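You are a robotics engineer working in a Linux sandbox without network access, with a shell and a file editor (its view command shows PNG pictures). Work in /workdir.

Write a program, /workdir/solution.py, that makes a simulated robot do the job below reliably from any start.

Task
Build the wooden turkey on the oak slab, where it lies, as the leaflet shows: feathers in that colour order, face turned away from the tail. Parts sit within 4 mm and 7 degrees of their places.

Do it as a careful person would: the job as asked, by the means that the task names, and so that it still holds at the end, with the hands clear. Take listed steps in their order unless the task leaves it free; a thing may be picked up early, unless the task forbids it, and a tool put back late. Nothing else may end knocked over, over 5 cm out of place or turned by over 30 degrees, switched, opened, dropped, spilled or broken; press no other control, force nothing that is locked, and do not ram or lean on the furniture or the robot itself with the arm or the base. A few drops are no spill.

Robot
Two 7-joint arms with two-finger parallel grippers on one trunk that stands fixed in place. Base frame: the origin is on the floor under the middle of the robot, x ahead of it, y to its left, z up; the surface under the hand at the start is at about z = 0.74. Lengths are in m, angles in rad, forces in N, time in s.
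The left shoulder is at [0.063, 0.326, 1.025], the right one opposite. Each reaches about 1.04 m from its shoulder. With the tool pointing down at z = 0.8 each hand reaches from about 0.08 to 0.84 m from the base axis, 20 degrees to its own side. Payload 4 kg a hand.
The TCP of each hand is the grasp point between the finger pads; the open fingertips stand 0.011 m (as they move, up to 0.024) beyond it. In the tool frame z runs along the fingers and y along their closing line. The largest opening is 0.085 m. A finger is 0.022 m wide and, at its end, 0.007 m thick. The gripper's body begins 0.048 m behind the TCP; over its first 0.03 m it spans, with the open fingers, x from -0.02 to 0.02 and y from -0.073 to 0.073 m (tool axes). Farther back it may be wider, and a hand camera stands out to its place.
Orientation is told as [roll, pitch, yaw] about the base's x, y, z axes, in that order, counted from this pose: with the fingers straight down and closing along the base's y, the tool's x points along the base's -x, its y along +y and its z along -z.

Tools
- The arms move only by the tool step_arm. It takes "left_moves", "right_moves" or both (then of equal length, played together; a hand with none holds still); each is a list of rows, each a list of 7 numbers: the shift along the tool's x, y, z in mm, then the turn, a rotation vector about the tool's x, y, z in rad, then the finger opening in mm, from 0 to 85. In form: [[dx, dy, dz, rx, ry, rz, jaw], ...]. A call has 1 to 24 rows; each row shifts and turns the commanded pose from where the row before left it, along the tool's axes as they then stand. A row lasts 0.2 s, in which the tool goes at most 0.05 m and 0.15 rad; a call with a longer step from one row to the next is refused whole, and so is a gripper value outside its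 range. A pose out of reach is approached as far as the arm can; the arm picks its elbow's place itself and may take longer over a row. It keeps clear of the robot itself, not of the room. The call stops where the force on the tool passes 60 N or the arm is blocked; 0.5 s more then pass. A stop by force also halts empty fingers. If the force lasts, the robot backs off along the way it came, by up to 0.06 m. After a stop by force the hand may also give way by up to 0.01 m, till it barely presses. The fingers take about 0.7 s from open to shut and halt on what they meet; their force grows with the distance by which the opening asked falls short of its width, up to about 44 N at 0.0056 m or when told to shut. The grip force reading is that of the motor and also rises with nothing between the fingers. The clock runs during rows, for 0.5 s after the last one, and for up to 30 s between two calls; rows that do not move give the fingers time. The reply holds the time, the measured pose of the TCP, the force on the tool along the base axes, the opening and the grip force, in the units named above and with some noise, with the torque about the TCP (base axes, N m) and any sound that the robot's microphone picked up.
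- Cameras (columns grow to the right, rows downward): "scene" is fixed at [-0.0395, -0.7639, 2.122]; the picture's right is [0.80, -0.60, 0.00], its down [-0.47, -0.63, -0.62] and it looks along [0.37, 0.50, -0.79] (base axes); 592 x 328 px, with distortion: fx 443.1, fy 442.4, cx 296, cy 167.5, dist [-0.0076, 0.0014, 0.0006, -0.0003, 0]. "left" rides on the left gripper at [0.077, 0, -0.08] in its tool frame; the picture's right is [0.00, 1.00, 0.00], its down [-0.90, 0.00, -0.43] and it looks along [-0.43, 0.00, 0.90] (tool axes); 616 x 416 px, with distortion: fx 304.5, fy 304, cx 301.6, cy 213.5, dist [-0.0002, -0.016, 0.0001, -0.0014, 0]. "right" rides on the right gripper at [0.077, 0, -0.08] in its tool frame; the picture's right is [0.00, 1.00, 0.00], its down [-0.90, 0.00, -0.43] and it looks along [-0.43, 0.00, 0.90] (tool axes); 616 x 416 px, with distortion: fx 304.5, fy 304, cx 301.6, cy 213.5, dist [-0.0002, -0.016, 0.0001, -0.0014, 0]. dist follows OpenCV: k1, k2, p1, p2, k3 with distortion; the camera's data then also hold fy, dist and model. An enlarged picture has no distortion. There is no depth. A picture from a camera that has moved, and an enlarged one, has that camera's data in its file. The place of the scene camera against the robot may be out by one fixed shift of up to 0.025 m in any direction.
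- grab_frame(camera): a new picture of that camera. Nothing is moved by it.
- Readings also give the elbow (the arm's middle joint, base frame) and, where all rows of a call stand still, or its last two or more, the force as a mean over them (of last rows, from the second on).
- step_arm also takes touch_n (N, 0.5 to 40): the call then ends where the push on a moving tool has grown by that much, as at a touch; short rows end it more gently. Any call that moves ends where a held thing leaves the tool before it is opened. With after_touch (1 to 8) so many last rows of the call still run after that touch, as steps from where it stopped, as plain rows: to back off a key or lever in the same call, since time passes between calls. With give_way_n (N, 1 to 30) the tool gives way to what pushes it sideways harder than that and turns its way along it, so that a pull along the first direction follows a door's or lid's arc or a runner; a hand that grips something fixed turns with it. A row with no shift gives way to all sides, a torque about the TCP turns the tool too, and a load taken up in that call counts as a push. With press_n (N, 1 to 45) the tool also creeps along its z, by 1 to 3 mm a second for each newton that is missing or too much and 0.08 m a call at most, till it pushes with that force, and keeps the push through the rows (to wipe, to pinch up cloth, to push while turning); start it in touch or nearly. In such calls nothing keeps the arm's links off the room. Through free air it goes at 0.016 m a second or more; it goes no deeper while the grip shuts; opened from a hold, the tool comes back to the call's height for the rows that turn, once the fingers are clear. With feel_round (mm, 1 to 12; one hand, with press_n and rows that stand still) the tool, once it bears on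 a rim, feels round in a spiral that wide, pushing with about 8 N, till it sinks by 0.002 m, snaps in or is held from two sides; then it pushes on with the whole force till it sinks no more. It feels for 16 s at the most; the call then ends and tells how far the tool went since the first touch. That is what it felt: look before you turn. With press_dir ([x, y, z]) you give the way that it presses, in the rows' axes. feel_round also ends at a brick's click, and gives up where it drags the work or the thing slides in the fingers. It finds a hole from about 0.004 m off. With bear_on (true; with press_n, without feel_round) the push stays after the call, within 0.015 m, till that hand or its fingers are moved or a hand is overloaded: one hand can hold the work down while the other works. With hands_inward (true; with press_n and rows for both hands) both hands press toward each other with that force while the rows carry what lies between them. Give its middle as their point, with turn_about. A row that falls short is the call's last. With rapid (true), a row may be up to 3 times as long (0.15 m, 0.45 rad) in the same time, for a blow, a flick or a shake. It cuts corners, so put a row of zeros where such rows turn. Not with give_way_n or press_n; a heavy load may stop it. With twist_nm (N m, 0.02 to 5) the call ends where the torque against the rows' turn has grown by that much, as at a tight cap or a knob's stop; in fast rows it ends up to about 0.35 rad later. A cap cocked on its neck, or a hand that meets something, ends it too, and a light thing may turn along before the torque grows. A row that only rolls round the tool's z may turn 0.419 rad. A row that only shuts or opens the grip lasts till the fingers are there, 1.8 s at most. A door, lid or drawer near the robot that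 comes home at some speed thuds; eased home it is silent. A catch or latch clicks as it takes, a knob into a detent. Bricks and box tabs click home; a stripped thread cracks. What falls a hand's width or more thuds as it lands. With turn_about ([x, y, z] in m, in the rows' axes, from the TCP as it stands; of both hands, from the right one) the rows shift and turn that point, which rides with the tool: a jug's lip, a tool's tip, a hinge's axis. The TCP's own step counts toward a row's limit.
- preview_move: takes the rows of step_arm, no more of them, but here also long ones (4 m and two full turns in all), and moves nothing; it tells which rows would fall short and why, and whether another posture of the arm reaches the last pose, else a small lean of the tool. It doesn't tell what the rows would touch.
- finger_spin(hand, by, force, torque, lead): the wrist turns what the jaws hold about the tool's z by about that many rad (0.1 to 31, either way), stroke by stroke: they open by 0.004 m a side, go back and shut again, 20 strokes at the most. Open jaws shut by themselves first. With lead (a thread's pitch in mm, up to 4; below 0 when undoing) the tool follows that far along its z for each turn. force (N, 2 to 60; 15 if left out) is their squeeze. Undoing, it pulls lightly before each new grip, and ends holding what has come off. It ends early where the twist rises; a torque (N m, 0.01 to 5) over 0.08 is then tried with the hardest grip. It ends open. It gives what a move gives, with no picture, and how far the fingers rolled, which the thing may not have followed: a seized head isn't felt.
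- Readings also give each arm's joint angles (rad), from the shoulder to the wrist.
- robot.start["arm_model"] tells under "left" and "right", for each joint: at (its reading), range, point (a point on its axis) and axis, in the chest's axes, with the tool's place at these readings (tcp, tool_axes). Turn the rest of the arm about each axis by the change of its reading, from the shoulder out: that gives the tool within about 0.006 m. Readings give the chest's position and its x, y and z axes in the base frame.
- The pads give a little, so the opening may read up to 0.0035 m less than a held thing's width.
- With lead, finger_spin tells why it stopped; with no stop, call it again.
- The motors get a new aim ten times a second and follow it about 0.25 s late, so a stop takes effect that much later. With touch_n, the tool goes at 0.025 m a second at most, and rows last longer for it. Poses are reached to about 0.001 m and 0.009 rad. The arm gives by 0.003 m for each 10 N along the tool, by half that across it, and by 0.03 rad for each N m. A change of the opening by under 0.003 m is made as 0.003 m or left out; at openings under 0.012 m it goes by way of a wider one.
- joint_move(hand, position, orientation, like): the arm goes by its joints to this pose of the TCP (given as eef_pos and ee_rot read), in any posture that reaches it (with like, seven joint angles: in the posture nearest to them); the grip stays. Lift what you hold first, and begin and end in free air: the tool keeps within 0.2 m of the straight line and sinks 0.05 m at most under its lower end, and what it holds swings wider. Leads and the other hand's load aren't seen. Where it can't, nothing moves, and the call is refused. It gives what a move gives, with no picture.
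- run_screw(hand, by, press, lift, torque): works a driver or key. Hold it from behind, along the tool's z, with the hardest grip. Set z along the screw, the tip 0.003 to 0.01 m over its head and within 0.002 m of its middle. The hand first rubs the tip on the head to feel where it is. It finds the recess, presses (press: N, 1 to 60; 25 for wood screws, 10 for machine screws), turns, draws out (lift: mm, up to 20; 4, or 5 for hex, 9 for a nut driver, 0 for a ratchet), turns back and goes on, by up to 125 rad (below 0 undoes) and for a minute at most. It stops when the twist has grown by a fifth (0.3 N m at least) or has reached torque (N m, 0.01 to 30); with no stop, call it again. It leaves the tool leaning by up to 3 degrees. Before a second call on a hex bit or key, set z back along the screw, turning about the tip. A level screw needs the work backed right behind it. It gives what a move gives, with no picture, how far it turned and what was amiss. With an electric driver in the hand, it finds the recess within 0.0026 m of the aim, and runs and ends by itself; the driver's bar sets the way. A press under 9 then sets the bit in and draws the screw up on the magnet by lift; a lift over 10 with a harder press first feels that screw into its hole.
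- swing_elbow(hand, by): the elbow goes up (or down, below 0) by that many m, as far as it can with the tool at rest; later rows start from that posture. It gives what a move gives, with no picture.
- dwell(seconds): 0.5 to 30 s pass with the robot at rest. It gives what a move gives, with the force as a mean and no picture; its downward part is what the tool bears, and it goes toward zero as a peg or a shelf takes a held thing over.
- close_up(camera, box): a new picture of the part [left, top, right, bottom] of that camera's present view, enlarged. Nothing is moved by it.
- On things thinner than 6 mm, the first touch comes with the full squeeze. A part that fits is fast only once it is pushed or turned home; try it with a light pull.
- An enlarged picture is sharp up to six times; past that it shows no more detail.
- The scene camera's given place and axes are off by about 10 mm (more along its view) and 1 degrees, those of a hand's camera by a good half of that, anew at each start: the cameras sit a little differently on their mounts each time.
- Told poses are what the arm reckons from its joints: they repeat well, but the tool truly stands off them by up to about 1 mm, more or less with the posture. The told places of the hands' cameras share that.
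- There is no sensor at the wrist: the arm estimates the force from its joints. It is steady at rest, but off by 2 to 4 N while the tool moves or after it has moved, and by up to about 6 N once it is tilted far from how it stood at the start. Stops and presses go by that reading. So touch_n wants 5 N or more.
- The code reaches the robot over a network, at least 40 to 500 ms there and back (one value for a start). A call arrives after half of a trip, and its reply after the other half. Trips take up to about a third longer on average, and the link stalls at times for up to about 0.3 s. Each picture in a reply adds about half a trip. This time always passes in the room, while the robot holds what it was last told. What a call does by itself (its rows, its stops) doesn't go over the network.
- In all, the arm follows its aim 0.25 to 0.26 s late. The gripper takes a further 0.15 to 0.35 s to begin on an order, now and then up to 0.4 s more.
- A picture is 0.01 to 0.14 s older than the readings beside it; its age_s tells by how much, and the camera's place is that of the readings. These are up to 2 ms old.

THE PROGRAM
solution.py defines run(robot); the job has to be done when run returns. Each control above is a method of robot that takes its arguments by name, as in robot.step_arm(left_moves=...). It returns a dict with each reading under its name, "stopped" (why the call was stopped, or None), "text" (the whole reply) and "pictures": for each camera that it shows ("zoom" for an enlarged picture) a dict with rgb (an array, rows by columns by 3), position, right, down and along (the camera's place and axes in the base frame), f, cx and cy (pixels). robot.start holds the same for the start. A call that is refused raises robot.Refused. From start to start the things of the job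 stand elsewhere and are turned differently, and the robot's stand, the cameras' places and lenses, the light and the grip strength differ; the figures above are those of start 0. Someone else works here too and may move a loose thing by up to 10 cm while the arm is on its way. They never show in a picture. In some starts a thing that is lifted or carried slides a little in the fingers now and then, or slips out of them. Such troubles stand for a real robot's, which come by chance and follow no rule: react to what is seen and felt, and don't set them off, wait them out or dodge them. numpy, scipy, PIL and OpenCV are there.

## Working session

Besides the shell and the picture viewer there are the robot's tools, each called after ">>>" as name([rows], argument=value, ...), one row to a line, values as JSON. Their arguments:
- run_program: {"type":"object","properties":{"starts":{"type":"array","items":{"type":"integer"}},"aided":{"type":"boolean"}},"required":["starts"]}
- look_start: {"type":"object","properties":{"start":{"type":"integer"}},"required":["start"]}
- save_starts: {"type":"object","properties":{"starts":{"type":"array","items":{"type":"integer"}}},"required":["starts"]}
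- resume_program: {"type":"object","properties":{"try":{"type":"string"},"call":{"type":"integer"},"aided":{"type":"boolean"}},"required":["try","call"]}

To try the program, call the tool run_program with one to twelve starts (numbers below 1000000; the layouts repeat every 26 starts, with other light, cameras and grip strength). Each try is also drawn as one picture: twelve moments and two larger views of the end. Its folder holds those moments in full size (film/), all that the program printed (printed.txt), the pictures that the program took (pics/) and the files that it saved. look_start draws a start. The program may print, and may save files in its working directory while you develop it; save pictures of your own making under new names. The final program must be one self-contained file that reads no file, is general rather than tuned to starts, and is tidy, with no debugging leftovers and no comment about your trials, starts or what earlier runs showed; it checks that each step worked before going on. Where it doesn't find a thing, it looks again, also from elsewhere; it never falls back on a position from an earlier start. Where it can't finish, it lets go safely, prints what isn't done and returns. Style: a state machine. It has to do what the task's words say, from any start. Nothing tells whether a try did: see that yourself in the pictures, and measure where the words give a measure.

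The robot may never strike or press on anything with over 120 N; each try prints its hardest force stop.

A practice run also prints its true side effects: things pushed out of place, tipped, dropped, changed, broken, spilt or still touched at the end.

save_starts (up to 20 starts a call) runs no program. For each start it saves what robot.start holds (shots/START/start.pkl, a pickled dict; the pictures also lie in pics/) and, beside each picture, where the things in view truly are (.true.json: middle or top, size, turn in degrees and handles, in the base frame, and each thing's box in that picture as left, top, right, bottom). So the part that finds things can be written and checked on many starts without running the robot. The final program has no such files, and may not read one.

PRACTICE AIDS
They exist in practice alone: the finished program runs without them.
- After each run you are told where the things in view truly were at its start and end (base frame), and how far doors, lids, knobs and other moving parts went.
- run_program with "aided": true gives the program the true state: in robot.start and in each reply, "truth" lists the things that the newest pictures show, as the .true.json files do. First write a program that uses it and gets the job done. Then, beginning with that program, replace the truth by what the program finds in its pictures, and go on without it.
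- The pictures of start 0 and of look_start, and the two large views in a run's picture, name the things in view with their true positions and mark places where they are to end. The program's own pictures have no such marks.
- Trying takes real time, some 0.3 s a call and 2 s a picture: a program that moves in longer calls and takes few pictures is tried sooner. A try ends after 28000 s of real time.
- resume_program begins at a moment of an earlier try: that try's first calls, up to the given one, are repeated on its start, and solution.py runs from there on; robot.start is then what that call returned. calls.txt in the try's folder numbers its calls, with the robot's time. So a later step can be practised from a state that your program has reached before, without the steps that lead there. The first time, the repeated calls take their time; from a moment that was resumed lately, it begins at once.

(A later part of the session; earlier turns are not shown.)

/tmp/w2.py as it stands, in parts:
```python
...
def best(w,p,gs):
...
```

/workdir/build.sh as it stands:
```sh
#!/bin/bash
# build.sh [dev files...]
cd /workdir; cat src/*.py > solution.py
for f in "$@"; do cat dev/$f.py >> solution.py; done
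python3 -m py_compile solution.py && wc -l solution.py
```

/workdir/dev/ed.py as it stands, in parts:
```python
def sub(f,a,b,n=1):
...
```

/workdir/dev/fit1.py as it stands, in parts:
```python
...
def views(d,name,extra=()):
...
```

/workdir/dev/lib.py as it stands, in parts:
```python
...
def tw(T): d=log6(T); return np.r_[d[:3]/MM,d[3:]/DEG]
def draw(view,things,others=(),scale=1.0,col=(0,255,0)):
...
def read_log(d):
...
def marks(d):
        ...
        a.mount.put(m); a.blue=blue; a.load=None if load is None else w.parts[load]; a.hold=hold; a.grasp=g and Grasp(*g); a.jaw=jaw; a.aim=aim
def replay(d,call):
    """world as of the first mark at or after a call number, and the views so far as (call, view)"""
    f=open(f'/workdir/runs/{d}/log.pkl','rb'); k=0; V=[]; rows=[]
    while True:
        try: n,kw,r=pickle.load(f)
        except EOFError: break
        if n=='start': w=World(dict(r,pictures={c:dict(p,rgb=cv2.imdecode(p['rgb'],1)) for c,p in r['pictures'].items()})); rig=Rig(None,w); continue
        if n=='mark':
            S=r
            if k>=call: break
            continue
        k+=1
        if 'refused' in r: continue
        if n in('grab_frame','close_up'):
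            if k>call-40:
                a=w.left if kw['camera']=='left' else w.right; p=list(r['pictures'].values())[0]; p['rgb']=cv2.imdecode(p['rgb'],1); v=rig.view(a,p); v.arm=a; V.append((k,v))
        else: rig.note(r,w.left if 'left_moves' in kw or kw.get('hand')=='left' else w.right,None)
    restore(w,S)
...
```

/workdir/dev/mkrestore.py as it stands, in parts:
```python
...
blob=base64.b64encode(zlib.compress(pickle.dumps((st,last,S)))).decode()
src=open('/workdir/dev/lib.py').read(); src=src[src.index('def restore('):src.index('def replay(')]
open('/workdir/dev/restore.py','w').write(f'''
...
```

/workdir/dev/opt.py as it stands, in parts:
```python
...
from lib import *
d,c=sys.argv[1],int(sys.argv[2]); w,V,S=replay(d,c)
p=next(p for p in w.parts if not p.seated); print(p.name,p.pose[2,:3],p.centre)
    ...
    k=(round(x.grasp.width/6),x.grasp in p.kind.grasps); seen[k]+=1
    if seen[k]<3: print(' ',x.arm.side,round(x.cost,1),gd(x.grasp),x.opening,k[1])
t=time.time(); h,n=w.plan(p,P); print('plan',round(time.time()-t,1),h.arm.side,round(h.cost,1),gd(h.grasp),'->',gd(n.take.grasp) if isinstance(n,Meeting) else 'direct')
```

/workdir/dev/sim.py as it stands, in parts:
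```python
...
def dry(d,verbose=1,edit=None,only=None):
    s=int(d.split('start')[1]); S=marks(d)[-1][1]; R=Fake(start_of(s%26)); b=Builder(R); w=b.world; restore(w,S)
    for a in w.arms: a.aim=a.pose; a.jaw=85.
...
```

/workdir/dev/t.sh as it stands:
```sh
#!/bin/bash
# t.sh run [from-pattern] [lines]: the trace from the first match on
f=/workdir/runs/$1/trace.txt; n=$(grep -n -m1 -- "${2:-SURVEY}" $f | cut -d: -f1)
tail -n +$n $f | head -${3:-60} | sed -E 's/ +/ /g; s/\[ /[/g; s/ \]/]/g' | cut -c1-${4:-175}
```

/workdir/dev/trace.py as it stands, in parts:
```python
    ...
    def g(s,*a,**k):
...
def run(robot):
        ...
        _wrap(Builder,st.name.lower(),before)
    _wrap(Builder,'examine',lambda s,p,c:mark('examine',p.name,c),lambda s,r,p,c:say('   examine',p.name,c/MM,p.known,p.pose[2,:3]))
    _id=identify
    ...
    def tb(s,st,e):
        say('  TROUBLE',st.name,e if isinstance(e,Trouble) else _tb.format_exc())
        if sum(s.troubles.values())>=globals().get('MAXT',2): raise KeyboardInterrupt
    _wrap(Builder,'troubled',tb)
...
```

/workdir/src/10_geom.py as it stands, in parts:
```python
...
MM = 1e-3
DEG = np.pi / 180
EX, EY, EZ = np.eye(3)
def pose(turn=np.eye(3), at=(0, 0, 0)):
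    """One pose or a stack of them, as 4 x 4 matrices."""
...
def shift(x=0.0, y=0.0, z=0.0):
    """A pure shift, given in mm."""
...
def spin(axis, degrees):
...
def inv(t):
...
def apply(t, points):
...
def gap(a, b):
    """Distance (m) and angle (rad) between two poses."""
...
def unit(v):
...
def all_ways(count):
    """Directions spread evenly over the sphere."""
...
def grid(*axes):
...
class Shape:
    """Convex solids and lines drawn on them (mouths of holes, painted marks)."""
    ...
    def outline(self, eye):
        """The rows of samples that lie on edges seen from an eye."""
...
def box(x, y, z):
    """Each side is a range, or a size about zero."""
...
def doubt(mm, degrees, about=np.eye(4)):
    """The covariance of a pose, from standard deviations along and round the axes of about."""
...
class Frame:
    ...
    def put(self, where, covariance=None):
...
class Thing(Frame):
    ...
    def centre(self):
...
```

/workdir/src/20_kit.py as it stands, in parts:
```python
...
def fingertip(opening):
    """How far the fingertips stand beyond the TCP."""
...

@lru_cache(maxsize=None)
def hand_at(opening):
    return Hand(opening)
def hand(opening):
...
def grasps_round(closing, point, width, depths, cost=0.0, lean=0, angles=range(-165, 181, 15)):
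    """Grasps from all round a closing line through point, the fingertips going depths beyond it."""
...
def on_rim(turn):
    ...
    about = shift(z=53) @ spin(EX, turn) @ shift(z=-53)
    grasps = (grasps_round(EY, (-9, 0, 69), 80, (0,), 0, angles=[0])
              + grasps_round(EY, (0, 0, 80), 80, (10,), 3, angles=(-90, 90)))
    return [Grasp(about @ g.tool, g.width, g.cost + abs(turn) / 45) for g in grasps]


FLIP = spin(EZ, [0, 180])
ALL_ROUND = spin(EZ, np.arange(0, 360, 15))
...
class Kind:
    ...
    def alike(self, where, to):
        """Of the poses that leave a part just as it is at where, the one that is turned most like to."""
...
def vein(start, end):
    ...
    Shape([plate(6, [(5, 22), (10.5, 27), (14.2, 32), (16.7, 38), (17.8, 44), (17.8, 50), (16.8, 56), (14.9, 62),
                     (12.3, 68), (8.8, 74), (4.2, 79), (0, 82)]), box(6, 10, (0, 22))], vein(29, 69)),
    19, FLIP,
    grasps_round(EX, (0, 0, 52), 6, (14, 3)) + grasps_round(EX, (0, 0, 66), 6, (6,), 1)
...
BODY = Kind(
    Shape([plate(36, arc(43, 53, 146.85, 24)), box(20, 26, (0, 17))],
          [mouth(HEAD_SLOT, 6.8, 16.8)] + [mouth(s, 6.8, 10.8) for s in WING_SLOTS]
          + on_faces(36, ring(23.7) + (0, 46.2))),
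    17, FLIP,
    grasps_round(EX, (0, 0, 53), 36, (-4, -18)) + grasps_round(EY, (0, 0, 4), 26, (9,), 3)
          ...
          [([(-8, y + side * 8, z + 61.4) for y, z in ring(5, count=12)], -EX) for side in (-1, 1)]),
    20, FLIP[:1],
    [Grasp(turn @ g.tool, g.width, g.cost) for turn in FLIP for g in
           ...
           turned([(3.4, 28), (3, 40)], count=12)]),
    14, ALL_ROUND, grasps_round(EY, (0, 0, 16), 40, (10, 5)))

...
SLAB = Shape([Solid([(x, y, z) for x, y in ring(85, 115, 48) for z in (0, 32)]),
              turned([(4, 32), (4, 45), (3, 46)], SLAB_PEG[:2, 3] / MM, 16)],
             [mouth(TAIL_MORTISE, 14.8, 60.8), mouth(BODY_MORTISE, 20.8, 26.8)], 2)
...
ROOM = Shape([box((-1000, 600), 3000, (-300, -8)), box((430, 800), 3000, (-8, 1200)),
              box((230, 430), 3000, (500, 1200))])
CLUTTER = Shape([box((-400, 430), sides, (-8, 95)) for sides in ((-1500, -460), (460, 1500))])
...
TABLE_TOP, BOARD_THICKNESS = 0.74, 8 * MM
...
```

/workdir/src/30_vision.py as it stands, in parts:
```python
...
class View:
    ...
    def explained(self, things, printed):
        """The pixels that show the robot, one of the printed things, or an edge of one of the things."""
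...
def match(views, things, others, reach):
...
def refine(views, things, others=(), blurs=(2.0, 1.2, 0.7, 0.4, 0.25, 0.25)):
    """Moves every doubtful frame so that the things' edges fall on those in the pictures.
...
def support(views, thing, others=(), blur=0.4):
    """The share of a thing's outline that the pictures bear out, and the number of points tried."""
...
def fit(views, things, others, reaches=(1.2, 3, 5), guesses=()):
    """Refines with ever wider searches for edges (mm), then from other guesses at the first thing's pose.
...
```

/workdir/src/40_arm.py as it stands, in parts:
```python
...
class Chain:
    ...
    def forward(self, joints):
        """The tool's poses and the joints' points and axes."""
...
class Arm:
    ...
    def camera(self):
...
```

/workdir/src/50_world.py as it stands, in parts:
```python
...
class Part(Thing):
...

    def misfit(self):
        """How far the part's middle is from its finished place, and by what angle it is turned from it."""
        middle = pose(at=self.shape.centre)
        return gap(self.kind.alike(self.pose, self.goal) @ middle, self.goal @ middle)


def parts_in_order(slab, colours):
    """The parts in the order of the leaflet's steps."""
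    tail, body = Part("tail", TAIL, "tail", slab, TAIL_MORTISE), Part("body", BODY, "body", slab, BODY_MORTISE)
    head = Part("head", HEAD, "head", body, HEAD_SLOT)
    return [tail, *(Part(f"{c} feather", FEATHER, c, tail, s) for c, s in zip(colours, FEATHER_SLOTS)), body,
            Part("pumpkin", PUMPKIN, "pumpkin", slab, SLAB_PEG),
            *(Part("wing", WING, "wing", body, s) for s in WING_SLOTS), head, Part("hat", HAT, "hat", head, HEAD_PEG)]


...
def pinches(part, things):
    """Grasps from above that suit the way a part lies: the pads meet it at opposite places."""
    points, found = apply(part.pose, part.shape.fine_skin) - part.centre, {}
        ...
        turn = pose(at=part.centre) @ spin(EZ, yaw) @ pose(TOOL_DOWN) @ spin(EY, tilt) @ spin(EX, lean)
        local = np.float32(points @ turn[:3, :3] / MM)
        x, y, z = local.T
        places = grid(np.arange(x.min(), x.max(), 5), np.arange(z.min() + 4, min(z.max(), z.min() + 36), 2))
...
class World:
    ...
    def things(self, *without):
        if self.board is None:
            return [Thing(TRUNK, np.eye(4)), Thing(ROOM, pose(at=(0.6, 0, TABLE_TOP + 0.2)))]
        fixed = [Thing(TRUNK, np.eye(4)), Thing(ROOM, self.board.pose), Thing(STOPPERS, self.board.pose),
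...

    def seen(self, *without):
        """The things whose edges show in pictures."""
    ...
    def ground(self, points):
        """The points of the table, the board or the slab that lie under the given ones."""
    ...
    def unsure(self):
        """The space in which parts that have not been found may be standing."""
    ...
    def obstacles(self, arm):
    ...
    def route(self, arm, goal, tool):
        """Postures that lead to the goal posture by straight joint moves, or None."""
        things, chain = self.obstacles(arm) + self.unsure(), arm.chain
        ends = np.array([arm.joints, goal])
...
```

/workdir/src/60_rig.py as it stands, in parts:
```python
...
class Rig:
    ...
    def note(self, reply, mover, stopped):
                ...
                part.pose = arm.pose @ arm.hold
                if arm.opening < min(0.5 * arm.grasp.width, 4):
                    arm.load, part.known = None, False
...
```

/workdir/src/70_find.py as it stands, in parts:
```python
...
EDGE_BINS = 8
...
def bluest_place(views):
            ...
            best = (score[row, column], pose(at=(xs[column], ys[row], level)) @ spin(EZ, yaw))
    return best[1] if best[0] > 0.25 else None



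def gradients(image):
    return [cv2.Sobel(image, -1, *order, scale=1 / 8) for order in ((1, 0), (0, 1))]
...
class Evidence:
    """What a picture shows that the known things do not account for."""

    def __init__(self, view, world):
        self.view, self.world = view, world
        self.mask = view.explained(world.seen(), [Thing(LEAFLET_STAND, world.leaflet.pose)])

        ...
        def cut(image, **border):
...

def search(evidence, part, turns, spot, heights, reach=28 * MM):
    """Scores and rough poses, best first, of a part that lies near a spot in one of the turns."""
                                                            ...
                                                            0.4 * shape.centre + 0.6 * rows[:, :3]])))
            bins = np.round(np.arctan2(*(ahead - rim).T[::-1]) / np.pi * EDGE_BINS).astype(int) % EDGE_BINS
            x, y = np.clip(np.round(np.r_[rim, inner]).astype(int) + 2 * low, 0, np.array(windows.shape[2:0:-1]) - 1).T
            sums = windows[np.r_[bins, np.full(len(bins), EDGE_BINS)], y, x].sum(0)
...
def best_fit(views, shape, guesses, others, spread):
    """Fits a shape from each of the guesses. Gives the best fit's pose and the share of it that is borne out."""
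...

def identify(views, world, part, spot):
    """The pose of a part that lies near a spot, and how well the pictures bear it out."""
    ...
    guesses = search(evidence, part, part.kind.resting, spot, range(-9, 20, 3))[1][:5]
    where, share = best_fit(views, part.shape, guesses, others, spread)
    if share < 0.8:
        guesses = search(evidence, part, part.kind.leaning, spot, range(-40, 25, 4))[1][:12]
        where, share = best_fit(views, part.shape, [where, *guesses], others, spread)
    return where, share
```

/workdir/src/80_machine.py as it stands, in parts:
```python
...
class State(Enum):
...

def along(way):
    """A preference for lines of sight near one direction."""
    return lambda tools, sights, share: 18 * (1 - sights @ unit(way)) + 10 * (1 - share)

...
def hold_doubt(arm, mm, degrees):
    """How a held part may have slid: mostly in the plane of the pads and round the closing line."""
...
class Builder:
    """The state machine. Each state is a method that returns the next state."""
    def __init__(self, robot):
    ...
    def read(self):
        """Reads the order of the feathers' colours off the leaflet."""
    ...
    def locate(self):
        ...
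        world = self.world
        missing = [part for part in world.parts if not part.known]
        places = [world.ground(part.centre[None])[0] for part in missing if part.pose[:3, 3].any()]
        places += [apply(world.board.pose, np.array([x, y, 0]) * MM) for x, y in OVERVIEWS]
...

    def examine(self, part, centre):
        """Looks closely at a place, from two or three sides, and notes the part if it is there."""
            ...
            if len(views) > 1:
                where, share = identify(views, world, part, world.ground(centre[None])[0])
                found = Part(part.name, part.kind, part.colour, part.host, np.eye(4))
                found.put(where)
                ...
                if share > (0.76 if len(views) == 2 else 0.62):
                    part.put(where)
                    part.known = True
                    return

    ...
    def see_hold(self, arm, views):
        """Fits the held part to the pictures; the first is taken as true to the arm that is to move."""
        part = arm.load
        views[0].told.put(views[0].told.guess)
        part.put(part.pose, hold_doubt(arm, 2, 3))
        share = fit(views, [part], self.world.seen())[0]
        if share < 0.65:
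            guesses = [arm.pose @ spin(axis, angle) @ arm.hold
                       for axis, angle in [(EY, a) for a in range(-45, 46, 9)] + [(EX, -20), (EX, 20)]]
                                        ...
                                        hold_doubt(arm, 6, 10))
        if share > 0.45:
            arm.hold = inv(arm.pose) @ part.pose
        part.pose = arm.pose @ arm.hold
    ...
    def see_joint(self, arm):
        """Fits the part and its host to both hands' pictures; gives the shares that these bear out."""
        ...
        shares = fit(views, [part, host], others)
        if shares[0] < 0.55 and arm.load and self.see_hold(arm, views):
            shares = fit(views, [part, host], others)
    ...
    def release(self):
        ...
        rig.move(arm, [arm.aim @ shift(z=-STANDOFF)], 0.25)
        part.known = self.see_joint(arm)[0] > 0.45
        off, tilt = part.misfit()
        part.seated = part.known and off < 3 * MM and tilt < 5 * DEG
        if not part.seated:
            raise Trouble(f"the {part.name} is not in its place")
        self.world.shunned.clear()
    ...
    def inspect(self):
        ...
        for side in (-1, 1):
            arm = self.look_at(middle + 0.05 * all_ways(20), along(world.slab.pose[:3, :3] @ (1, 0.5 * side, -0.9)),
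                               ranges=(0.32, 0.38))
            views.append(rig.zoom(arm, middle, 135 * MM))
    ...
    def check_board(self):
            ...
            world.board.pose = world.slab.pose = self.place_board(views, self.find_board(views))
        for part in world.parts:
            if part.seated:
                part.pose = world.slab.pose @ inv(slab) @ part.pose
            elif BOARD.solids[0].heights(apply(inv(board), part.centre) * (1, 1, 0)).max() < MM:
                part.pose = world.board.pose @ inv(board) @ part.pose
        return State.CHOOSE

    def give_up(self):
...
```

```bash
cd /workdir; python3 - <<'EOF'
s=open('dev/lib.py').read()
s=s.replace("def replay(d,call):","def replay(d,call,state=None):").replace("            if k>=call: break\n","            if k>=call and state in(None,kw[0]): break\n")
open('dev/lib.py','w').write(s)
s=open('dev/opt.py').read().replace("replay(d,c)","replay(d,c,'PICK')").replace("<3: print","<2: print")
open('dev/opt.py','w').write(s)
EOF
./py dev/opt.py 013_start12 455; ./py dev/opt.py 013_start1 481
```

```text
head [ 0.82 -0.54  0.2 ] [ 0.6  -0.39  0.75]
96 7.4
  right 10.9 w44 c9.3 at[ 14.93 -13.3   63.24] z[-0.82  0.54 -0.2 ] y[0.32 0.72 0.62] 68 False
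  right 15.3 w67 c12.1 at[17.63 -7.84 55.24] z[-0.96  0.23 -0.15] y[ 0.11 -0.19 -0.98] 91 False
  right 15.7 w48 c12.0 at[ 16.27 -15.72  71.75] z[-0.8   0.43 -0.41] y[-0.16  0.52  0.84] 72 False
  right 16.4 w24 c11.8 at[ 16.84 -12.    18.64] z[-0.82  0.54 -0.2 ] y[ 0.56  0.82 -0.1 ] 48 False
  left 17.5 w8 c10.2 at[ 10.22  -4.71 103.36] z[-0.56  0.29 -0.78] y[-0.56 -0.82  0.1 ] 32 False
  right 17.6 w39 c14.6 at[ 10.3  -21.69  77.59] z[-0.61  0.66 -0.44] y[0.32 0.72 0.62] 63 False
  right 18.0 w55 c14.9 at[ 10.98 -11.72  46.78] z[-0.88  0.26 -0.4 ] y[ 0.47  0.44 -0.76] 79 False
plan 2.1 right 15.3 w67 c12.1 at[17.63 -7.84 55.24] z[-0.96  0.23 -0.15] y[ 0.11 -0.19 -0.98] -> w41 c1.7 at[-3.1   0.   66.97] z[ 0.26  0.   -0.97] y[0. 1. 0.]
head [0.83 0.55 0.11] [ 0.57 -0.34  0.76]
118 7.8
  right 9.2 w44 c6.6 at[10.25  7.22 57.8 ] z[-0.83 -0.55 -0.11] y[-0.48  0.8  -0.37] 68 False
  right 12.3 w58 c10.7 at[ 9.66 10.11 46.2 ] z[-0.65 -0.76  0.1 ] y[-0.41  0.45  0.79] 82 False
  right 12.8 w75 c10.7 at[15.03 10.71 34.98] z[-0.84 -0.52  0.13] y[0.04 0.17 0.98] 99 False
  right 13.1 w56 c11.3 at[21.98  0.57 48.6 ] z[-0.84 -0.44 -0.33] y[-0.08 -0.51  0.86] 80 False
  right 15.5 w46 c10.8 at[17.89  8.67 64.8 ] z[-0.98 -0.16 -0.09] y[ 0.03 -0.62  0.78] 58 False
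  right 15.8 w66 c10.5 at[18.13  7.36 54.97] z[-0.96 -0.23 -0.15] y[ 0.16 -0.04 -0.99] 90 False
  right 20.2 w22 c13.3 at[24.91  7.92 33.03] z[-0.83 -0.31 -0.46] y[-0.34  0.94 -0.01] 34 False
plan 1.9 right 13.0 w75 c10.9 at[17.71  6.53 35.57] z[-0.84 -0.52  0.13] y[0.04 0.17 0.98] -> w41 c2.0 at[-8.47  0.   63.87] z[ 0.71  0.   -0.71] y[0. 1. 0.]
```

```bash
cd /workdir; dev/t.sh 013_start8 "PICK tail" 32 170; cat > /tmp/c.py <<'EOF'
from lib import *
d,a,b=sys.argv[1],int(sys.argv[2]),int(sys.argv[3]); L=[x for x in read_log(d) if x[0]!='mark']
for k in range(a,b+1):
    n,kw,r=L[k]
    if n in('close_up','grab_frame') or 'refused' in r: print(k,n,r.get('refused','')); continue
    s='left' if 'left_moves' in kw or kw.get('hand')=='left' else 'right'
    print(k,n,s,len(kw.get(s+'_moves') or []),np.array(r[s+'_eef_pos'])*1000,'F',r[s+'_force'],'open',round(r[s+'_opening']*1000,1),'grip',r[s+'_grip_force'],r['stopped'],[l for l in r['text'].split('\n') if 'sound' in l or 'heard' in l])
EOF
./py /tmp/c.py 013_start8 48 56; cd dev;  python3 see.py 013_start8:52,56,57 >/dev/null
```

```text
[43|113s] PICK tail
 take right w20 c0.3 at[0. 26.46 102.53] z[0. -0.5 -0.87] dir [0. 0.5 -0.87] corr [-0.39 1.01 -0.39 -0.03 -0. -0.1] open 44
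 opening 20.1 F [0.1 -1.2 1.8] err [0.18 -0.08 0.13 0.13 -0.02 -0.27]
[51|133s] DECIDE tail
 hold True 0.72 moved(tool axes) [-3.5 1.24 -2.57 0.58 32.88 -1.01]
[52|133s] CARRY tail
 park left
 place right dir [-0. 0.89 -0.46] watch [0.79 -0.24 -0.56]
[55|148s] AIM tail
 hold False 0.3 moved(tool axes) [0. -0. 0. 0. 0. 0.]
 joint[57] [0.38 0.91] tip [1.74 0.02 22.42] rot [-0.1 -0.08 0.09] part [0. 0. 0. 0. 0. 0.] host [-1.87 0.01 -0.69]
 TROUBLE AIM the tail and its place are not clearly seen
[57|148s] RECOVER tail
[57|148s] DECIDE tail
 hold True 0.66 moved(tool axes) [-2.7 -0.63 5.3 0.25 -29.69 1.99]
[58|148s] CARRY tail
 place right dir [-0.01 0.55 -0.84] watch [0.89 -0.24 -0.38]
[60|161s] AIM tail
 hold True 0.45 moved(tool axes) [0.01 1.26 3.34 -1.15 -0.96 -1.54]
 joint[62] [0.5 0.84] tip [-2.55 4.38 18.25] rot [0.55 0.21 1.34] part [-2.67 3.92 -3.33 0.45 0.45 1.57] host [0.2 -0.1 0.54]
 hold True 0.55 moved(tool axes) [-2.77 0.49 7.98 1.03 14.18 -0.08]
 joint[66] [0.63 0.94] tip [1.39 -20.77 -3.38] rot [-17.45 -0.55 -0.82] part [1.9 -21.05 -13.58 -17.36 -0.89 -1.02] host [-0.12 -0.02 -0.11]
[67|173s] DECIDE tail
 hold True 0.86 moved(tool axes) [0.32 0.55 -0.69 -0.2 -0.12 -0.5]
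[68|173s] CARRY tail
 place right dir [-0. 0.77 -0.64] watch [0.89 -0.25 -0.37]
[69|176s] AIM tail
 hold True 0.51 moved(tool axes) [5.42 -0.39 -0.61 -0.9 -5.1 -0.96]
 joint[71] [0.59 0.96] tip [-3.5 9.83 22.27] rot [8.9 0.58 2.97] part [-3.18 9.96 -0.67 8.82 0.55 3.2] host [0.22 0.34 -0.38]
[72|182s] DECIDE tail
 hold True 0.83 moved(tool axes) [0.99 -0.41 -1.75 -0.19 -2.22 0.29]
[73|182s] CARRY tail
48 step_arm right 8 [ 748.4 -314.2  857.1] F [-0.1, -1.7, 0.8] open 43.9 grip 0.0 None []
49 step_arm right 3 [ 747.8 -312.   852. ] F [-0.2, -1.7, 1.7] open 43.9 grip 0.2 None []
50 step_arm right 1 [ 748.2 -312.3  851.5] F [0.1, -1.2, 1.8] open 20.1 grip 40.9 None []
51 step_arm right 5 [ 748.5 -312.3  893.6] F [-1.0, -0.6, -1.2] open 20.1 grip 41.2 None []
52 close_up 
53 step_arm left 18 [ 398.9  550.2 1029.6] F [-1.6, 0.1, 0.6] open 85.3 grip 0.0 None []
54 step_arm right 10 [631.3 -50.6 899.2] F [-1.0, 0.0, 1.5] open 20.1 grip 41.0 None []
55 joint_move left 0 [458.8  38.8 982.7] F [-3.5, 2.0, 1.9] open 85.3 grip 0.0 None []
56 close_up 
```

View /workdir/v/a.png

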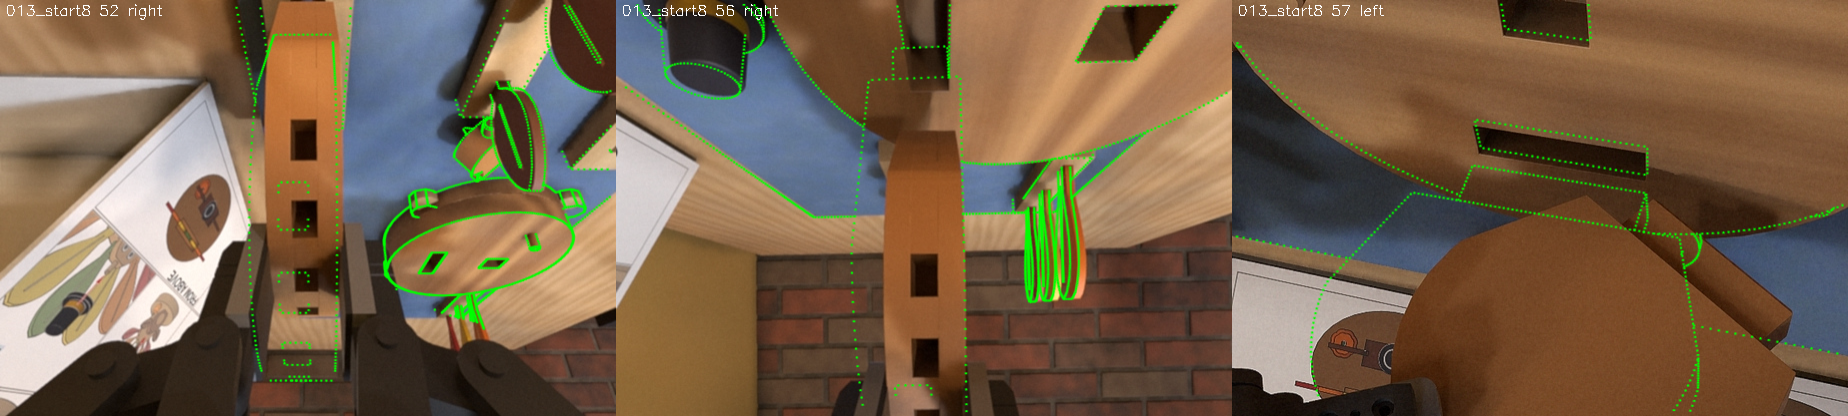

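```bash
cd /workdir; cat > /tmp/h1.py <<'EOF'
from lib import *
d='013_start8'
w,V,S=replay(d,51,'DECIDE'); H=w.right.hold; p=w.parts[0]
w2,V,S2=replay(d,52); v=V[52]; a=w2.right; p=w2.parts[0]; a.hold=H; p.pose=a.pose@H
ims=[draw(v,[p],w2.seen())]
print(support([v],p,w2.seen(),0.5))
for r in (1.2,3,5):
    p.put(a.pose@H,hold_doubt(a,2,3)); v.told.put(v.told.guess); s=fit([v],[p],w2.seen(),(r,)); print(r,s,tw(inv(a.pose)@p.pose@inv(H)))
    if r<5: ims.append(draw(v,[p],w2.seen()))
cv2.imwrite('/workdir/v/a.png',np.hstack(ims))
print(tw(w2.right.mount.pose),tw(w2.left.mount.pose))
EOF
./py /tmp/h1.py; grep "hold " runs/013_start{1,4,8,12}/trace.txt | awk '{print $3,$4}' | sort | uniq -c | sort -k3 -n | head -8 | tr '\n' ';'
```

```text
(0.2941804675430353, 237)
1.2 [0.6050053785680956] [ 0.43  0.82  0.31  0.08 -2.34  1.07]
3 [0.6089904715535365] [-2.5   0.65  0.48 -0.35  0.62  1.07]
5 [0.48447319802723193] [-4.79  1.49  1.65  8.3   2.91  0.9 ]
[ 5.59 -2.34  2.91  0.09 -0.23  0.31] [3.4  2.77 5.24 0.11 0.01 0.43]
      1 False 0.3;      1 True 0.45;      1 True 0.51;      1 True 0.55;      1 True 0.57;      1 True 0.6;      1 True 0.66;      1 True 0.72;
```

View /workdir/v/a.png

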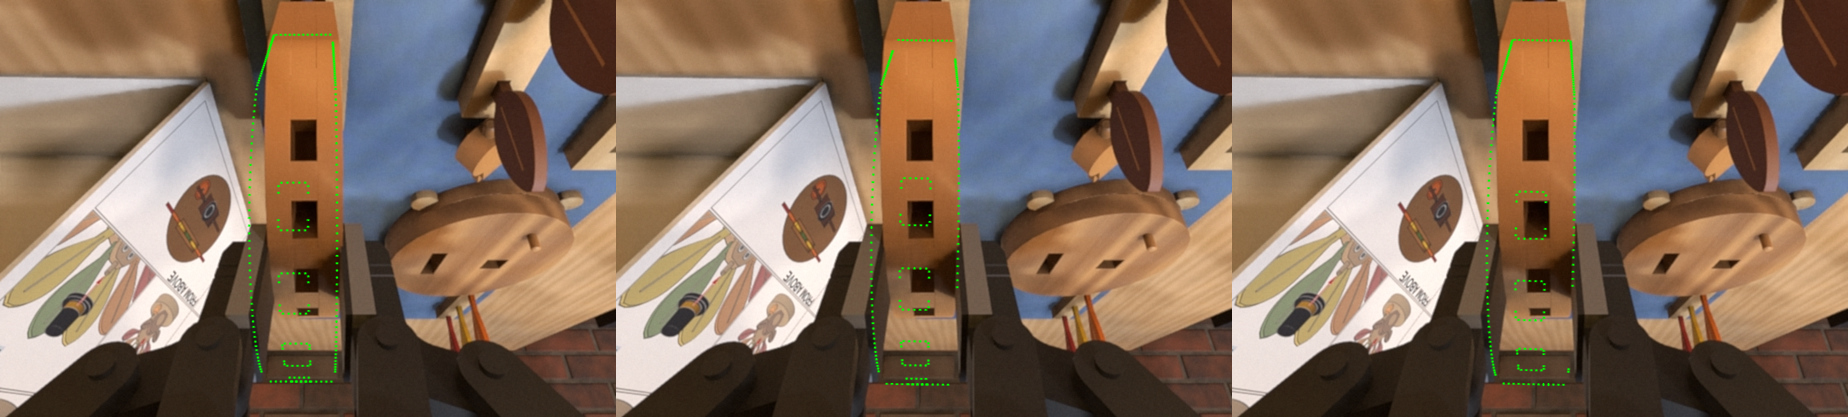

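```bash
cd /workdir; cat > /tmp/h2.py <<'EOF'
from lib import *
for d in ['013_start8','013_start1','013_start4','013_start12']:
    first=None; rows=[]
    for k,m in marks(d):
        if k[0]=='DECIDE':
            for i,a in enumerate(m['arms']):
                if a[2] is not None and (first is None or first[:2]!=(i,a[2])): first=(i,a[2],a[3],a[6])
        if k[0]=='RELEASE' and first:
            H=m['arms'][first[0]][3]; K=parts_in_order(Thing(SLAB,np.eye(4)),['red']*7)[first[1]].kind
            e=tw(K.alike(H,first[2])@inv(first[2]))
            if np.abs(e[:3]).max()>2.8 or np.abs(e[3:]).max()>3: print(d,m['parts'][first[1]][0],e,'down in tool',-first[3][2,:3])
            first=None
EOF
./py /tmp/h2.py; for s in 1 4 8 12; do grep -c "\] DECIDE" runs/013_start$s/trace.txt; done
```

```text
013_start8 tail [ 9.21  1.95 16.33 -1.19 -3.63 -0.22] down in tool [ 0.5  -0.    0.87]
013_start8 red feather [ 0.59  3.08 -2.8   0.16 -0.28 -1.08] down in tool [-0.26  0.01  0.96]
013_start8 yellow feather [ 2.92  1.65 -2.99  0.91  0.47 -0.82] down in tool [ 0.26 -0.    0.97]
013_start12 red feather [ 2.9   2.42 -1.51 -0.32 -0.1  -0.86] down in tool [-0.5  -0.    0.87]
013_start12 orange feather [ 4.7   1.78  2.96  0.69 -0.38 -1.79] down in tool [ 0.26 -0.    0.97]
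013_start12 yellow feather [-0.9  -0.92  2.88  1.11  0.02  1.09] down in tool [0. 0. 1.]
013_start12 body [ 4.15  0.9   0.15  0.04 -1.7   0.32] down in tool [-0. -0.  1.]
013_start12 orange feather [-0.01  2.85  0.17  0.17 -0.74  0.2 ] down in tool [0.67 0.04 0.74]
14
8
12
17
```

```bash
cd /workdir; cat > /tmp/p1.py <<'EOF'
from lib import *
import re
ims=[]
for d in ['013_start8','013_start1','013_start4','013_start12']:
    w,V,S=replay(d,15,'READ')
    ys={'left':[],'right':[]}; side=None
    for l in open(f'/workdir/runs/{d}/trace.txt'):
        m=re.match(r'\s+take (\w+)',l)
        if m: side=m.group(1)
        m=re.match(r'\s+hold True 0\.[89].*\[(.*)\]',l)
        if m and side: ys[side].append([float(x) for x in m.group(1).split()[:3]]); side=None
    for a in w.arms:
        out=[]
        for k,v in V.items():
            if v.arm is not a: continue
            tool=v.told.guess@inv(a.lens); v.blockers=[]; v.told.put(v.told.guess)
            half,tip=85.3/2,fingertip(85.3)
            pads=Thing(Shape([box(22,(s*half,s*(half+6.5)),(tip-37.5,tip)) for s in(-1,1)]),tool,doubt(2,0.05))
            refine([v],[pads],[Thing(Shape(hand(85).jaws.solids[2:]),tool)],(2.5,1.8,1.2,0.7,0.4,0.3))
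            out.append(np.r_[tw(inv(tool)@pads.pose)[:3],support([v],pads,[Thing(Shape(hand(85).jaws.solids[2:]),tool)],0.4)[0]])
        ims.append(draw(v,[pads],[Thing(Shape(hand(85).jaws.solids[2:]),tool)],scale=1.5)[330:])
        print(d,a.side,'pads',np.mean(out,0),np.std(out,0)[:3],'holds',np.median(ys[a.side],0),len(ys[a.side]))
cv2.imwrite('/workdir/v/a.png',np.vstack([np.hstack(ims[:2]),np.hstack(ims[2:4])]))
EOF
./py /tmp/p1.py
```

```text
013_start8 left pads [-0.09 -0.47 -1.21  0.82] [0.01 0.02 0.63] holds [ 0.38 -0.62 -0.41] 4
013_start8 right pads [ 2.05  0.75 -1.3   0.72] [0.1  0.25 1.81] holds [-0.31  0.57 -0.11] 4
013_start1 left pads [ 0.68 -0.67 -0.78  0.84] [0.02 0.02 0.59] holds [-0.17  0.27 -0.26] 3
013_start1 right pads [ 0.76  0.48 -1.49  0.67] [1.23 0.34 0.12] holds [-0.3  -1.18  0.08] 9
013_start4 left pads [ 1.34 -1.07 -0.2   0.75] [0.05 0.01 0.74] holds [ 0.72  0.27 -1.03] 7
013_start4 right pads [ 0.82  1.92 -0.77  0.7 ] [1.03 0.81 0.8 ] holds [ 0.71 -0.4   0.03] 1
013_start12 left pads [-0.36 -0.62 -1.68  0.8 ] [0.03 0.02 0.03] holds [ 0.07 -0.57  0.1 ] 8
013_start12 right pads [1.15 0.22 0.16 0.7 ] [2.08 0.19 0.85] holds [ 0.32 -0.08  0.5 ] 9
```

View /workdir/v/a.png

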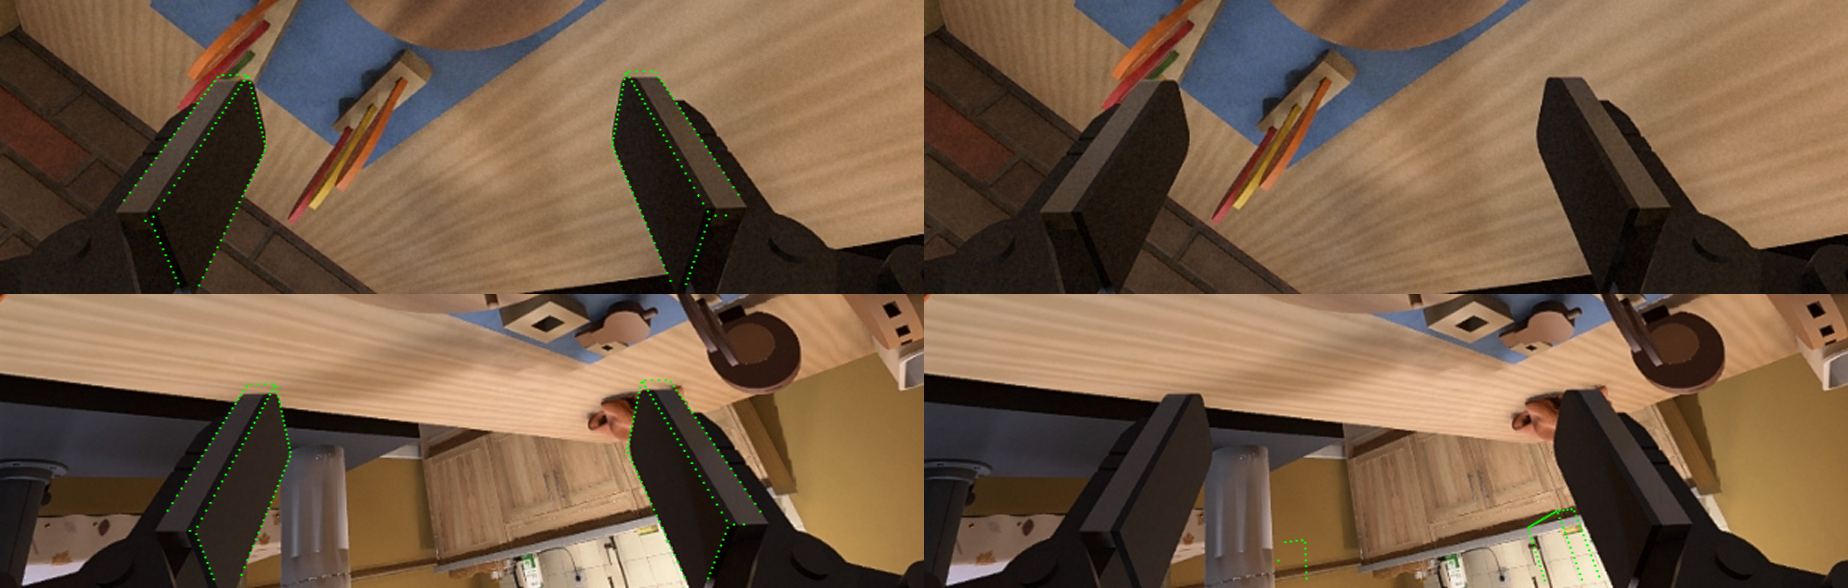

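```bash
cd /workdir && cat > /tmp/e3.py <<'EOF'
from ed import *
sub('20_kit.py',"""              box((230, 430), 3000, (500, 1200))])""","""              box((230, 430), 3000, (500, 1200)), box((-1000, 430), (775, 1200), (-8, 1200))])""")
sub('50_world.py',"pose(at=(0.6, 0, TABLE_TOP + 0.2))","pose(at=(0.6, -0.08, TABLE_TOP + 0.2))")
sub('20_kit.py',"""    grasps = (grasps_round(EY, (-9, 0, 69), 80, (0,), 0, angles=[0])
              + grasps_round(EY, (0, 0, 80), 80, (10,), 3, angles=(-90, 90)))""","""    grasps = (grasps_round(EY, (-9, 0, 64), 83, (0,), 0, angles=[0])
              + grasps_round(EY, (0, 0, 75), 83, (10,), 3, angles=(-90, 90)))""")
sub('20_kit.py',"vein(29, 69)),\n    19,","vein(29, 69)),\n    18.5,")
sub('20_kit.py',"    20, FLIP[:1],","    18.5, FLIP[:1],")
sub('20_kit.py',"    14, ALL_ROUND,","    13.4, ALL_ROUND,")
sub('50_world.py',"""        local = np.float32(points @ turn[:3, :3] / MM)
""","""        if abs(turn[:3, 1] @ part.pose[:3, 2]) > 0.42:
            continue
        local = np.float32(points @ turn[:3, :3] / MM)
""")
sub('50_world.py','Grasps from above that suit the way a part lies: the pads meet it at opposite places.','Grasps from above, across a lying part\'s length, in which the pads meet it at opposite places.')
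cut('50_world.py',"        things, chain = self.obstacles(arm) + self.unsure()","        @lru_cache(maxsize=None)\n        def free",'''        groups, ends = (self.things(arm.load), arm.other.things(), self.unsure()), np.array([arm.joints, goal])

        def rooms(joints):
            tools = arm.chain.forward(joints)[0]
            return tools[:, :3, 3], np.array([self.room(arm, joints, things, tools) for things in groups if things])

        end_places, end_rooms = rooms(ends)
        if (end_rooms[:, 1] < np.minimum(end_rooms[:, 0], 0))[:2].any():
            return None

        def clear(joints):
            """Whether the postures keep their distance; near the ends they may be as close as these are."""
            places, room = rooms(joints)
            wanted = (end_rooms[:, None] + 0.25 * np.linalg.norm(places[:, None] - end_places, axis=2)).min(2)
            return (room >= np.minimum(wanted, 18 * MM) - 1.5 * MM).all(0)

''')
cut('50_world.py',"    def misfit(self)","def parts_in_order",'''    def misfit(self):
        """How far the part's foot is from its finished place, and by what angle the part is turned from it."""
        foot = shift(z=self.kind.travel / 2)
        return gap(self.kind.alike(self.pose, self.goal) @ foot, self.goal @ foot)

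    def judge(self, known):
        """Notes whether the part has been seen and, if so, whether it sits in its place."""
        off, tilt = self.misfit()
        self.known, self.seated = known, known and off < 3.5 * MM and tilt < 6.5 * DEG


''')
sub('60_rig.py',"if arm.opening < min(0.5 * arm.grasp.width, 4):","if arm.opening < min(0.5 * arm.grasp.width, 4) or (arm is mover and \"left the tool\" in str(stopped)):")
# vision
sub('70_find.py',"""    def __init__(self, view, world):
        self.view, self.world = view, world
        self.mask = view.explained(world.seen(), [""","""    def __init__(self, view, world, *without):
        self.view, self.world = view, world
        self.mask = view.explained(world.seen(*without), [""")
sub('70_find.py',"""def search(evidence""",'''def edge_bins(pixels, ahead):
    way = ahead - pixels
    return np.round(np.arctan2(way[..., 1], way[..., 0]) / np.pi * EDGE_BINS).astype(int) % EDGE_BINS


def slides(views, world, part, tool):
    """The likeliest poses to which a held part has slid and turned between the pads."""
    shifts = pose(at=grid(range(-26, 27, 2), [0], range(-14, 31, 2)) * MM)
    angles = np.arange(-45, 46, 3)
    poses = tool @ shifts @ spin(EY, angles)[:, None] @ inv(tool) @ part.pose
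    scores = np.zeros(poses.shape[:2]) - np.abs(angles)[:, None] / 90
    for view in views:
        layers, onto = Evidence(view, world, part).layers(part.centre, 2 * part.shape.radius + 40 * MM, part.colour)
        for score, row in zip(scores, poses):
            edges = part.shape.outline(apply(inv(row[len(row) // 2]), view.camera[:3, 3]))[::2]
            rim, ahead = onto(apply(row, edges[:, :3])), onto(apply(row, edges[:, :3] + MM * edges[:, 3:6]))
            x, y = np.moveaxis(np.clip(np.round(rim).astype(int), 0, layers.shape[1] - 1), -1, 0)
            score += layers[edge_bins(rim, ahead), y, x].sum(1) / np.sqrt(len(edges))
    return [poses[i, scores[i].argmax()] for i in np.argsort(-scores.max(1))[:5]]


def search(evidence''')
sub('70_find.py',"bins = np.round(np.arctan2(*(ahead - rim).T[::-1]) / np.pi * EDGE_BINS).astype(int) % EDGE_BINS\n","bins = edge_bins(rim, ahead)\n")
sub('70_find.py',"    where, share = best_fit(views, part.shape, guesses, others, spread)\n","    where, share = best_fit(views, part.shape, [*guesses, *hunches], others, spread)\n")
sub('70_find.py',"def identify(views, world, part, spot):","def identify(views, world, part, spot, hunches):")
sub('70_find.py',"    return best[1] if best[0] > 0.25 else None\n\n\n\n","    return best[1] if best[0] > 0.25 else None\n\n\n")
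# machine
cut('80_machine.py',"        if share < 0.65:\n","        if share > 0.45:\n            arm.hold",'''        if share < 0.8:
            part.pose = arm.pose @ arm.hold
            share = fit(views, [part], self.world.seen(), (2,), slides(views, self.world, part, arm.pose))[0]
''')
sub('80_machine.py',"if shares[0] < 0.55 and arm.load and self.see_hold(arm, views):","if shares[0] < 0.74 and arm.load and self.see_hold(arm, views):")
sub('80_machine.py',"""        part = arm.load
        views[0].told.put(views[0].told.guess)
        part.put(part.pose, hold_doubt(arm, 2, 3))""","""        part = arm.load
        views[0].told.put(views[0].told.guess)
        part.put(arm.pose @ arm.hold, hold_doubt(arm, 2, 3))""")
sub('80_machine.py',"""        part.known = self.see_joint(arm)[0] > 0.45
        off, tilt = part.misfit()
        part.seated = part.known and off < 3 * MM and tilt < 5 * DEG
""","""        part.judge(self.see_joint(arm)[0] > 0.45)
""")
sub('80_machine.py',"""            off, tilt = part.misfit()
            part.known = share > 0.3
            part.seated = part.known and off < 4 * MM and tilt < 7 * DEG
""","""            part.judge(share > 0.3)
""")
sub('80_machine.py',"""along(world.slab.pose[:3, :3] @ (1, 0.5 * side, -0.9)),
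                               ranges=(0.32, 0.38))""","""
                               along(world.slab.pose[:3, :3] @ (1, 0.7 * side, -0.9), 90), ranges=(0.32, 0.38))""")
sub('80_machine.py',"middle + 0.05 * all_ways(20), \n","middle + 0.05 * all_ways(20),\n")
sub('80_machine.py',"def along(way):","def along(way, weight=18):")
sub('80_machine.py',"share: 18 * (1 - sights @ unit(way))","share: weight * (1 - sights @ unit(way))")
sub('80_machine.py',"""        missing = [part for part in world.parts if not part.known]
        places =""","""        for part in world.parts:
            if not part.known and part.pose[:3, 3].any() and part.misfit()[0] < 25 * MM:
                self.examine(part, part.centre, [part.pose, part.goal])
        missing = [part for part in world.parts if not part.known]
        if not missing:
            return State.CHOOSE
        places =""")
sub('80_machine.py',"def examine(self, part, centre):","def examine(self, part, centre, hunches=()):")
sub('80_machine.py',"world.ground(centre[None])[0])\n                found","world.ground(centre[None])[0], hunches)\n                found")
sub('80_machine.py',"""                    part.put(where)
                    part.known = True
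                    return""","""                    part.put(where)
                    part.judge(True)
                    return""")
EOF
./py /tmp/e3.py; sed -i "s/lambda s,p,c:mark('examine',p.name,c),lambda s,r,p,c:say/lambda s,p,c,*a:mark('examine',p.name,c),lambda s,r,p,c,*a:say/" dev/trace.py
cat > /tmp/h1.py <<'EOF'
from lib import *
d='013_start8'
w,V,S=replay(d,51,'DECIDE'); H=w.right.hold
print(len(BODY.grasps),sum(g.width==83 for g in BODY.grasps))
for cs in ([52],[56,57],[61,62]):
    w2,V,S2=replay(d,cs[-1]); a=w2.right; p=w2.parts[0]; a.hold=H; p.pose=a.pose@H
    b=Builder.__new__(Builder); b.world=w2
    t=time.time(); r=b.see_hold(a,[V[c] for c in cs]); print(r,support([V[c] for c in cs],p,w2.seen(),0.5),tw(a.hold@inv(H)),round(time.time()-t,1))
EOF
./py /tmp/h1.py
```

```text
74 21
True (0.93554886383148, 166) [ 9.19  1.96 16.93  1.13  0.32 -0.11] 1.4
True (0.9197583343786093, 346) [ 9.43  1.54 17.31  1.75  0.39  0.05] 2.5
True (0.8730283574677323, 364) [ 9.6   2.02 16.26  0.17 -0.07 -0.57] 2.5
```

```bash
cd /workdir/dev && sed -i "s/S=marks(d)\[-1\]\[1\]; R=Fake/S=[m for k,m in marks(d) if m['parts'] and all(p[3] for p in m['parts'])][0]; R=Fake/" sim.py && ls ../runs | grep -E "^(009|01[0-3])" | tr '\n' ' '; (timeout 560 python3 sim.py 013_start1,009_start2,009_start3,013_start4,011_start5,009_start6,012_start7,013_start8 body,head > /tmp/a1.txt 2>&1 &) ; timeout 560 python3 sim.py 012_start9,009_start10,012_start11,013_start12,009_start13,009_start17,009_start19,009_start22,011_start0 body,head > /tmp/a2.txt 2>&1; sleep 5; cat /tmp/a1.txt /tmp/a2.txt | sed -E 's/watch\[[^]]*\]//' | cut -c1-170
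```

```text
009_start1 009_start10 009_start13 009_start17 009_start19 009_start2 009_start22 009_start3 009_start6 010_start1 011_start0 011_start4 011_start5 012_start11 012_start7 012_start8 012_start9 013_start1 013_start12 013_start4 013_start8   body: Rw83z76c0.0t0 -> t0  32s
  head: Rw20z19c13.8t14 Lw41z67c1.7t62 -> t15  54s
013_start1 sim 86 joint moves 1 cpu 28
  body: Rw83z69c1.0t45 -> t45  26s
  head: Rw20z26c7.9t14 Lw41z61c2.2t81 -> t60  55s
009_start2 sim 81 joint moves 2 cpu 20
Traceback (most recent call last):
  File "/workdir/dev/sim.py", line 28, in <module>
    for d in sys.argv[1].split(','): dry(d,only=sys.argv[2].split(',') if len(sys.argv)>2 else None)
                                     ~~~^^^^^^^^^^^^^^^^^^^^^^^^^^^^^^^^^^^^^^^^^^^^^^^^^^^^^^^^^^^^
  File "/workdir/dev/sim.py", line 7, in dry
    s=int(d.split('start')[1]); S=[m for k,m in marks(d) if m['parts'] and all(p[3] for p in m['parts'])][0]; R=Fake(start_of(s%26)); b=Builder(R); w=b.world; restore(w,S
                                  ~~~~~~~~~~~~~~~~~~~~~~~~~~~~~~~~~~~~~~~~~~~~~~~~~~~~~~~~~~~~~~~~~~~~~~~^^^
IndexError: list index out of range
  body: Lw83z76c0.0t0 -> t0  32s
  head: Rw16z20c7.8t0 Lw41z73c1.8t22 -> t0  49s
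012_start9 sim 81 joint moves 4 cpu 28
  body: Rw41z67c11.7t14 -> t45  37s
  head: Rw21z27c14.1t14 Lw41z67c1.7t41 -> t15  61s
009_start10 sim 98 joint moves 5 cpu 27
  body: Rw83z75c0.3t15 -> t15  37s
  head: Rw21z26c12.1t14 Lw41z67c1.7t23 -> t15  55s
012_start11 sim 92 joint moves 4 cpu 13
  body: Rw83z76c0.0t0 -> t0  34s
  head: Rw24z19c11.8t0 Lw41z73c2.0t29 -> t15  52s
013_start12 sim 85 joint moves 3 cpu 14
  body: Rw83z76c0.0t0 -> t0  26s
  head: Rw19z22c7.7t0 Lw41z67c1.7t87 -> t15  56s
009_start13 sim 82 joint moves 2 cpu 15
  body: Rw36z64c1.1t64 Lw83z69c1.0t80 -> t45  62s
  head: Rw43z59c8.7t20 Lw20z16c4.5t93 Rw41z67c1.5t67 -> t0  65s
009_start17 sim 127 joint moves 5 cpu 18
  body: Rw83z75c0.3t15 -> t15  38s
  head: Rw8z106c11.3t42 -> t27  45s
009_start19 sim 83 joint moves 6 cpu 17
  body: Rw26z4c4.0t0 Lw83z76c0.0t73 -> t0  61s
  head: Rw22z28c11.4t14 Lw41z67c1.7t95 -> t15  58s
009_start22 sim 120 joint moves 2 cpu 15
  body: Rw83z72c4.7t15 Lw83z75c0.3t57 -> t15  63s
  head: Lw25z17c16.7t20 Rw41z67c1.7t85 -> t15  54s
011_start0 sim 117 joint moves 4 cpu 17
```

```bash
cd /workdir && sed -i "s/globals().get('MAXT',2)/globals().get('MAXT',3)/" dev/trace.py && ./build.sh log trace
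```

```text
2312 solution.py
```

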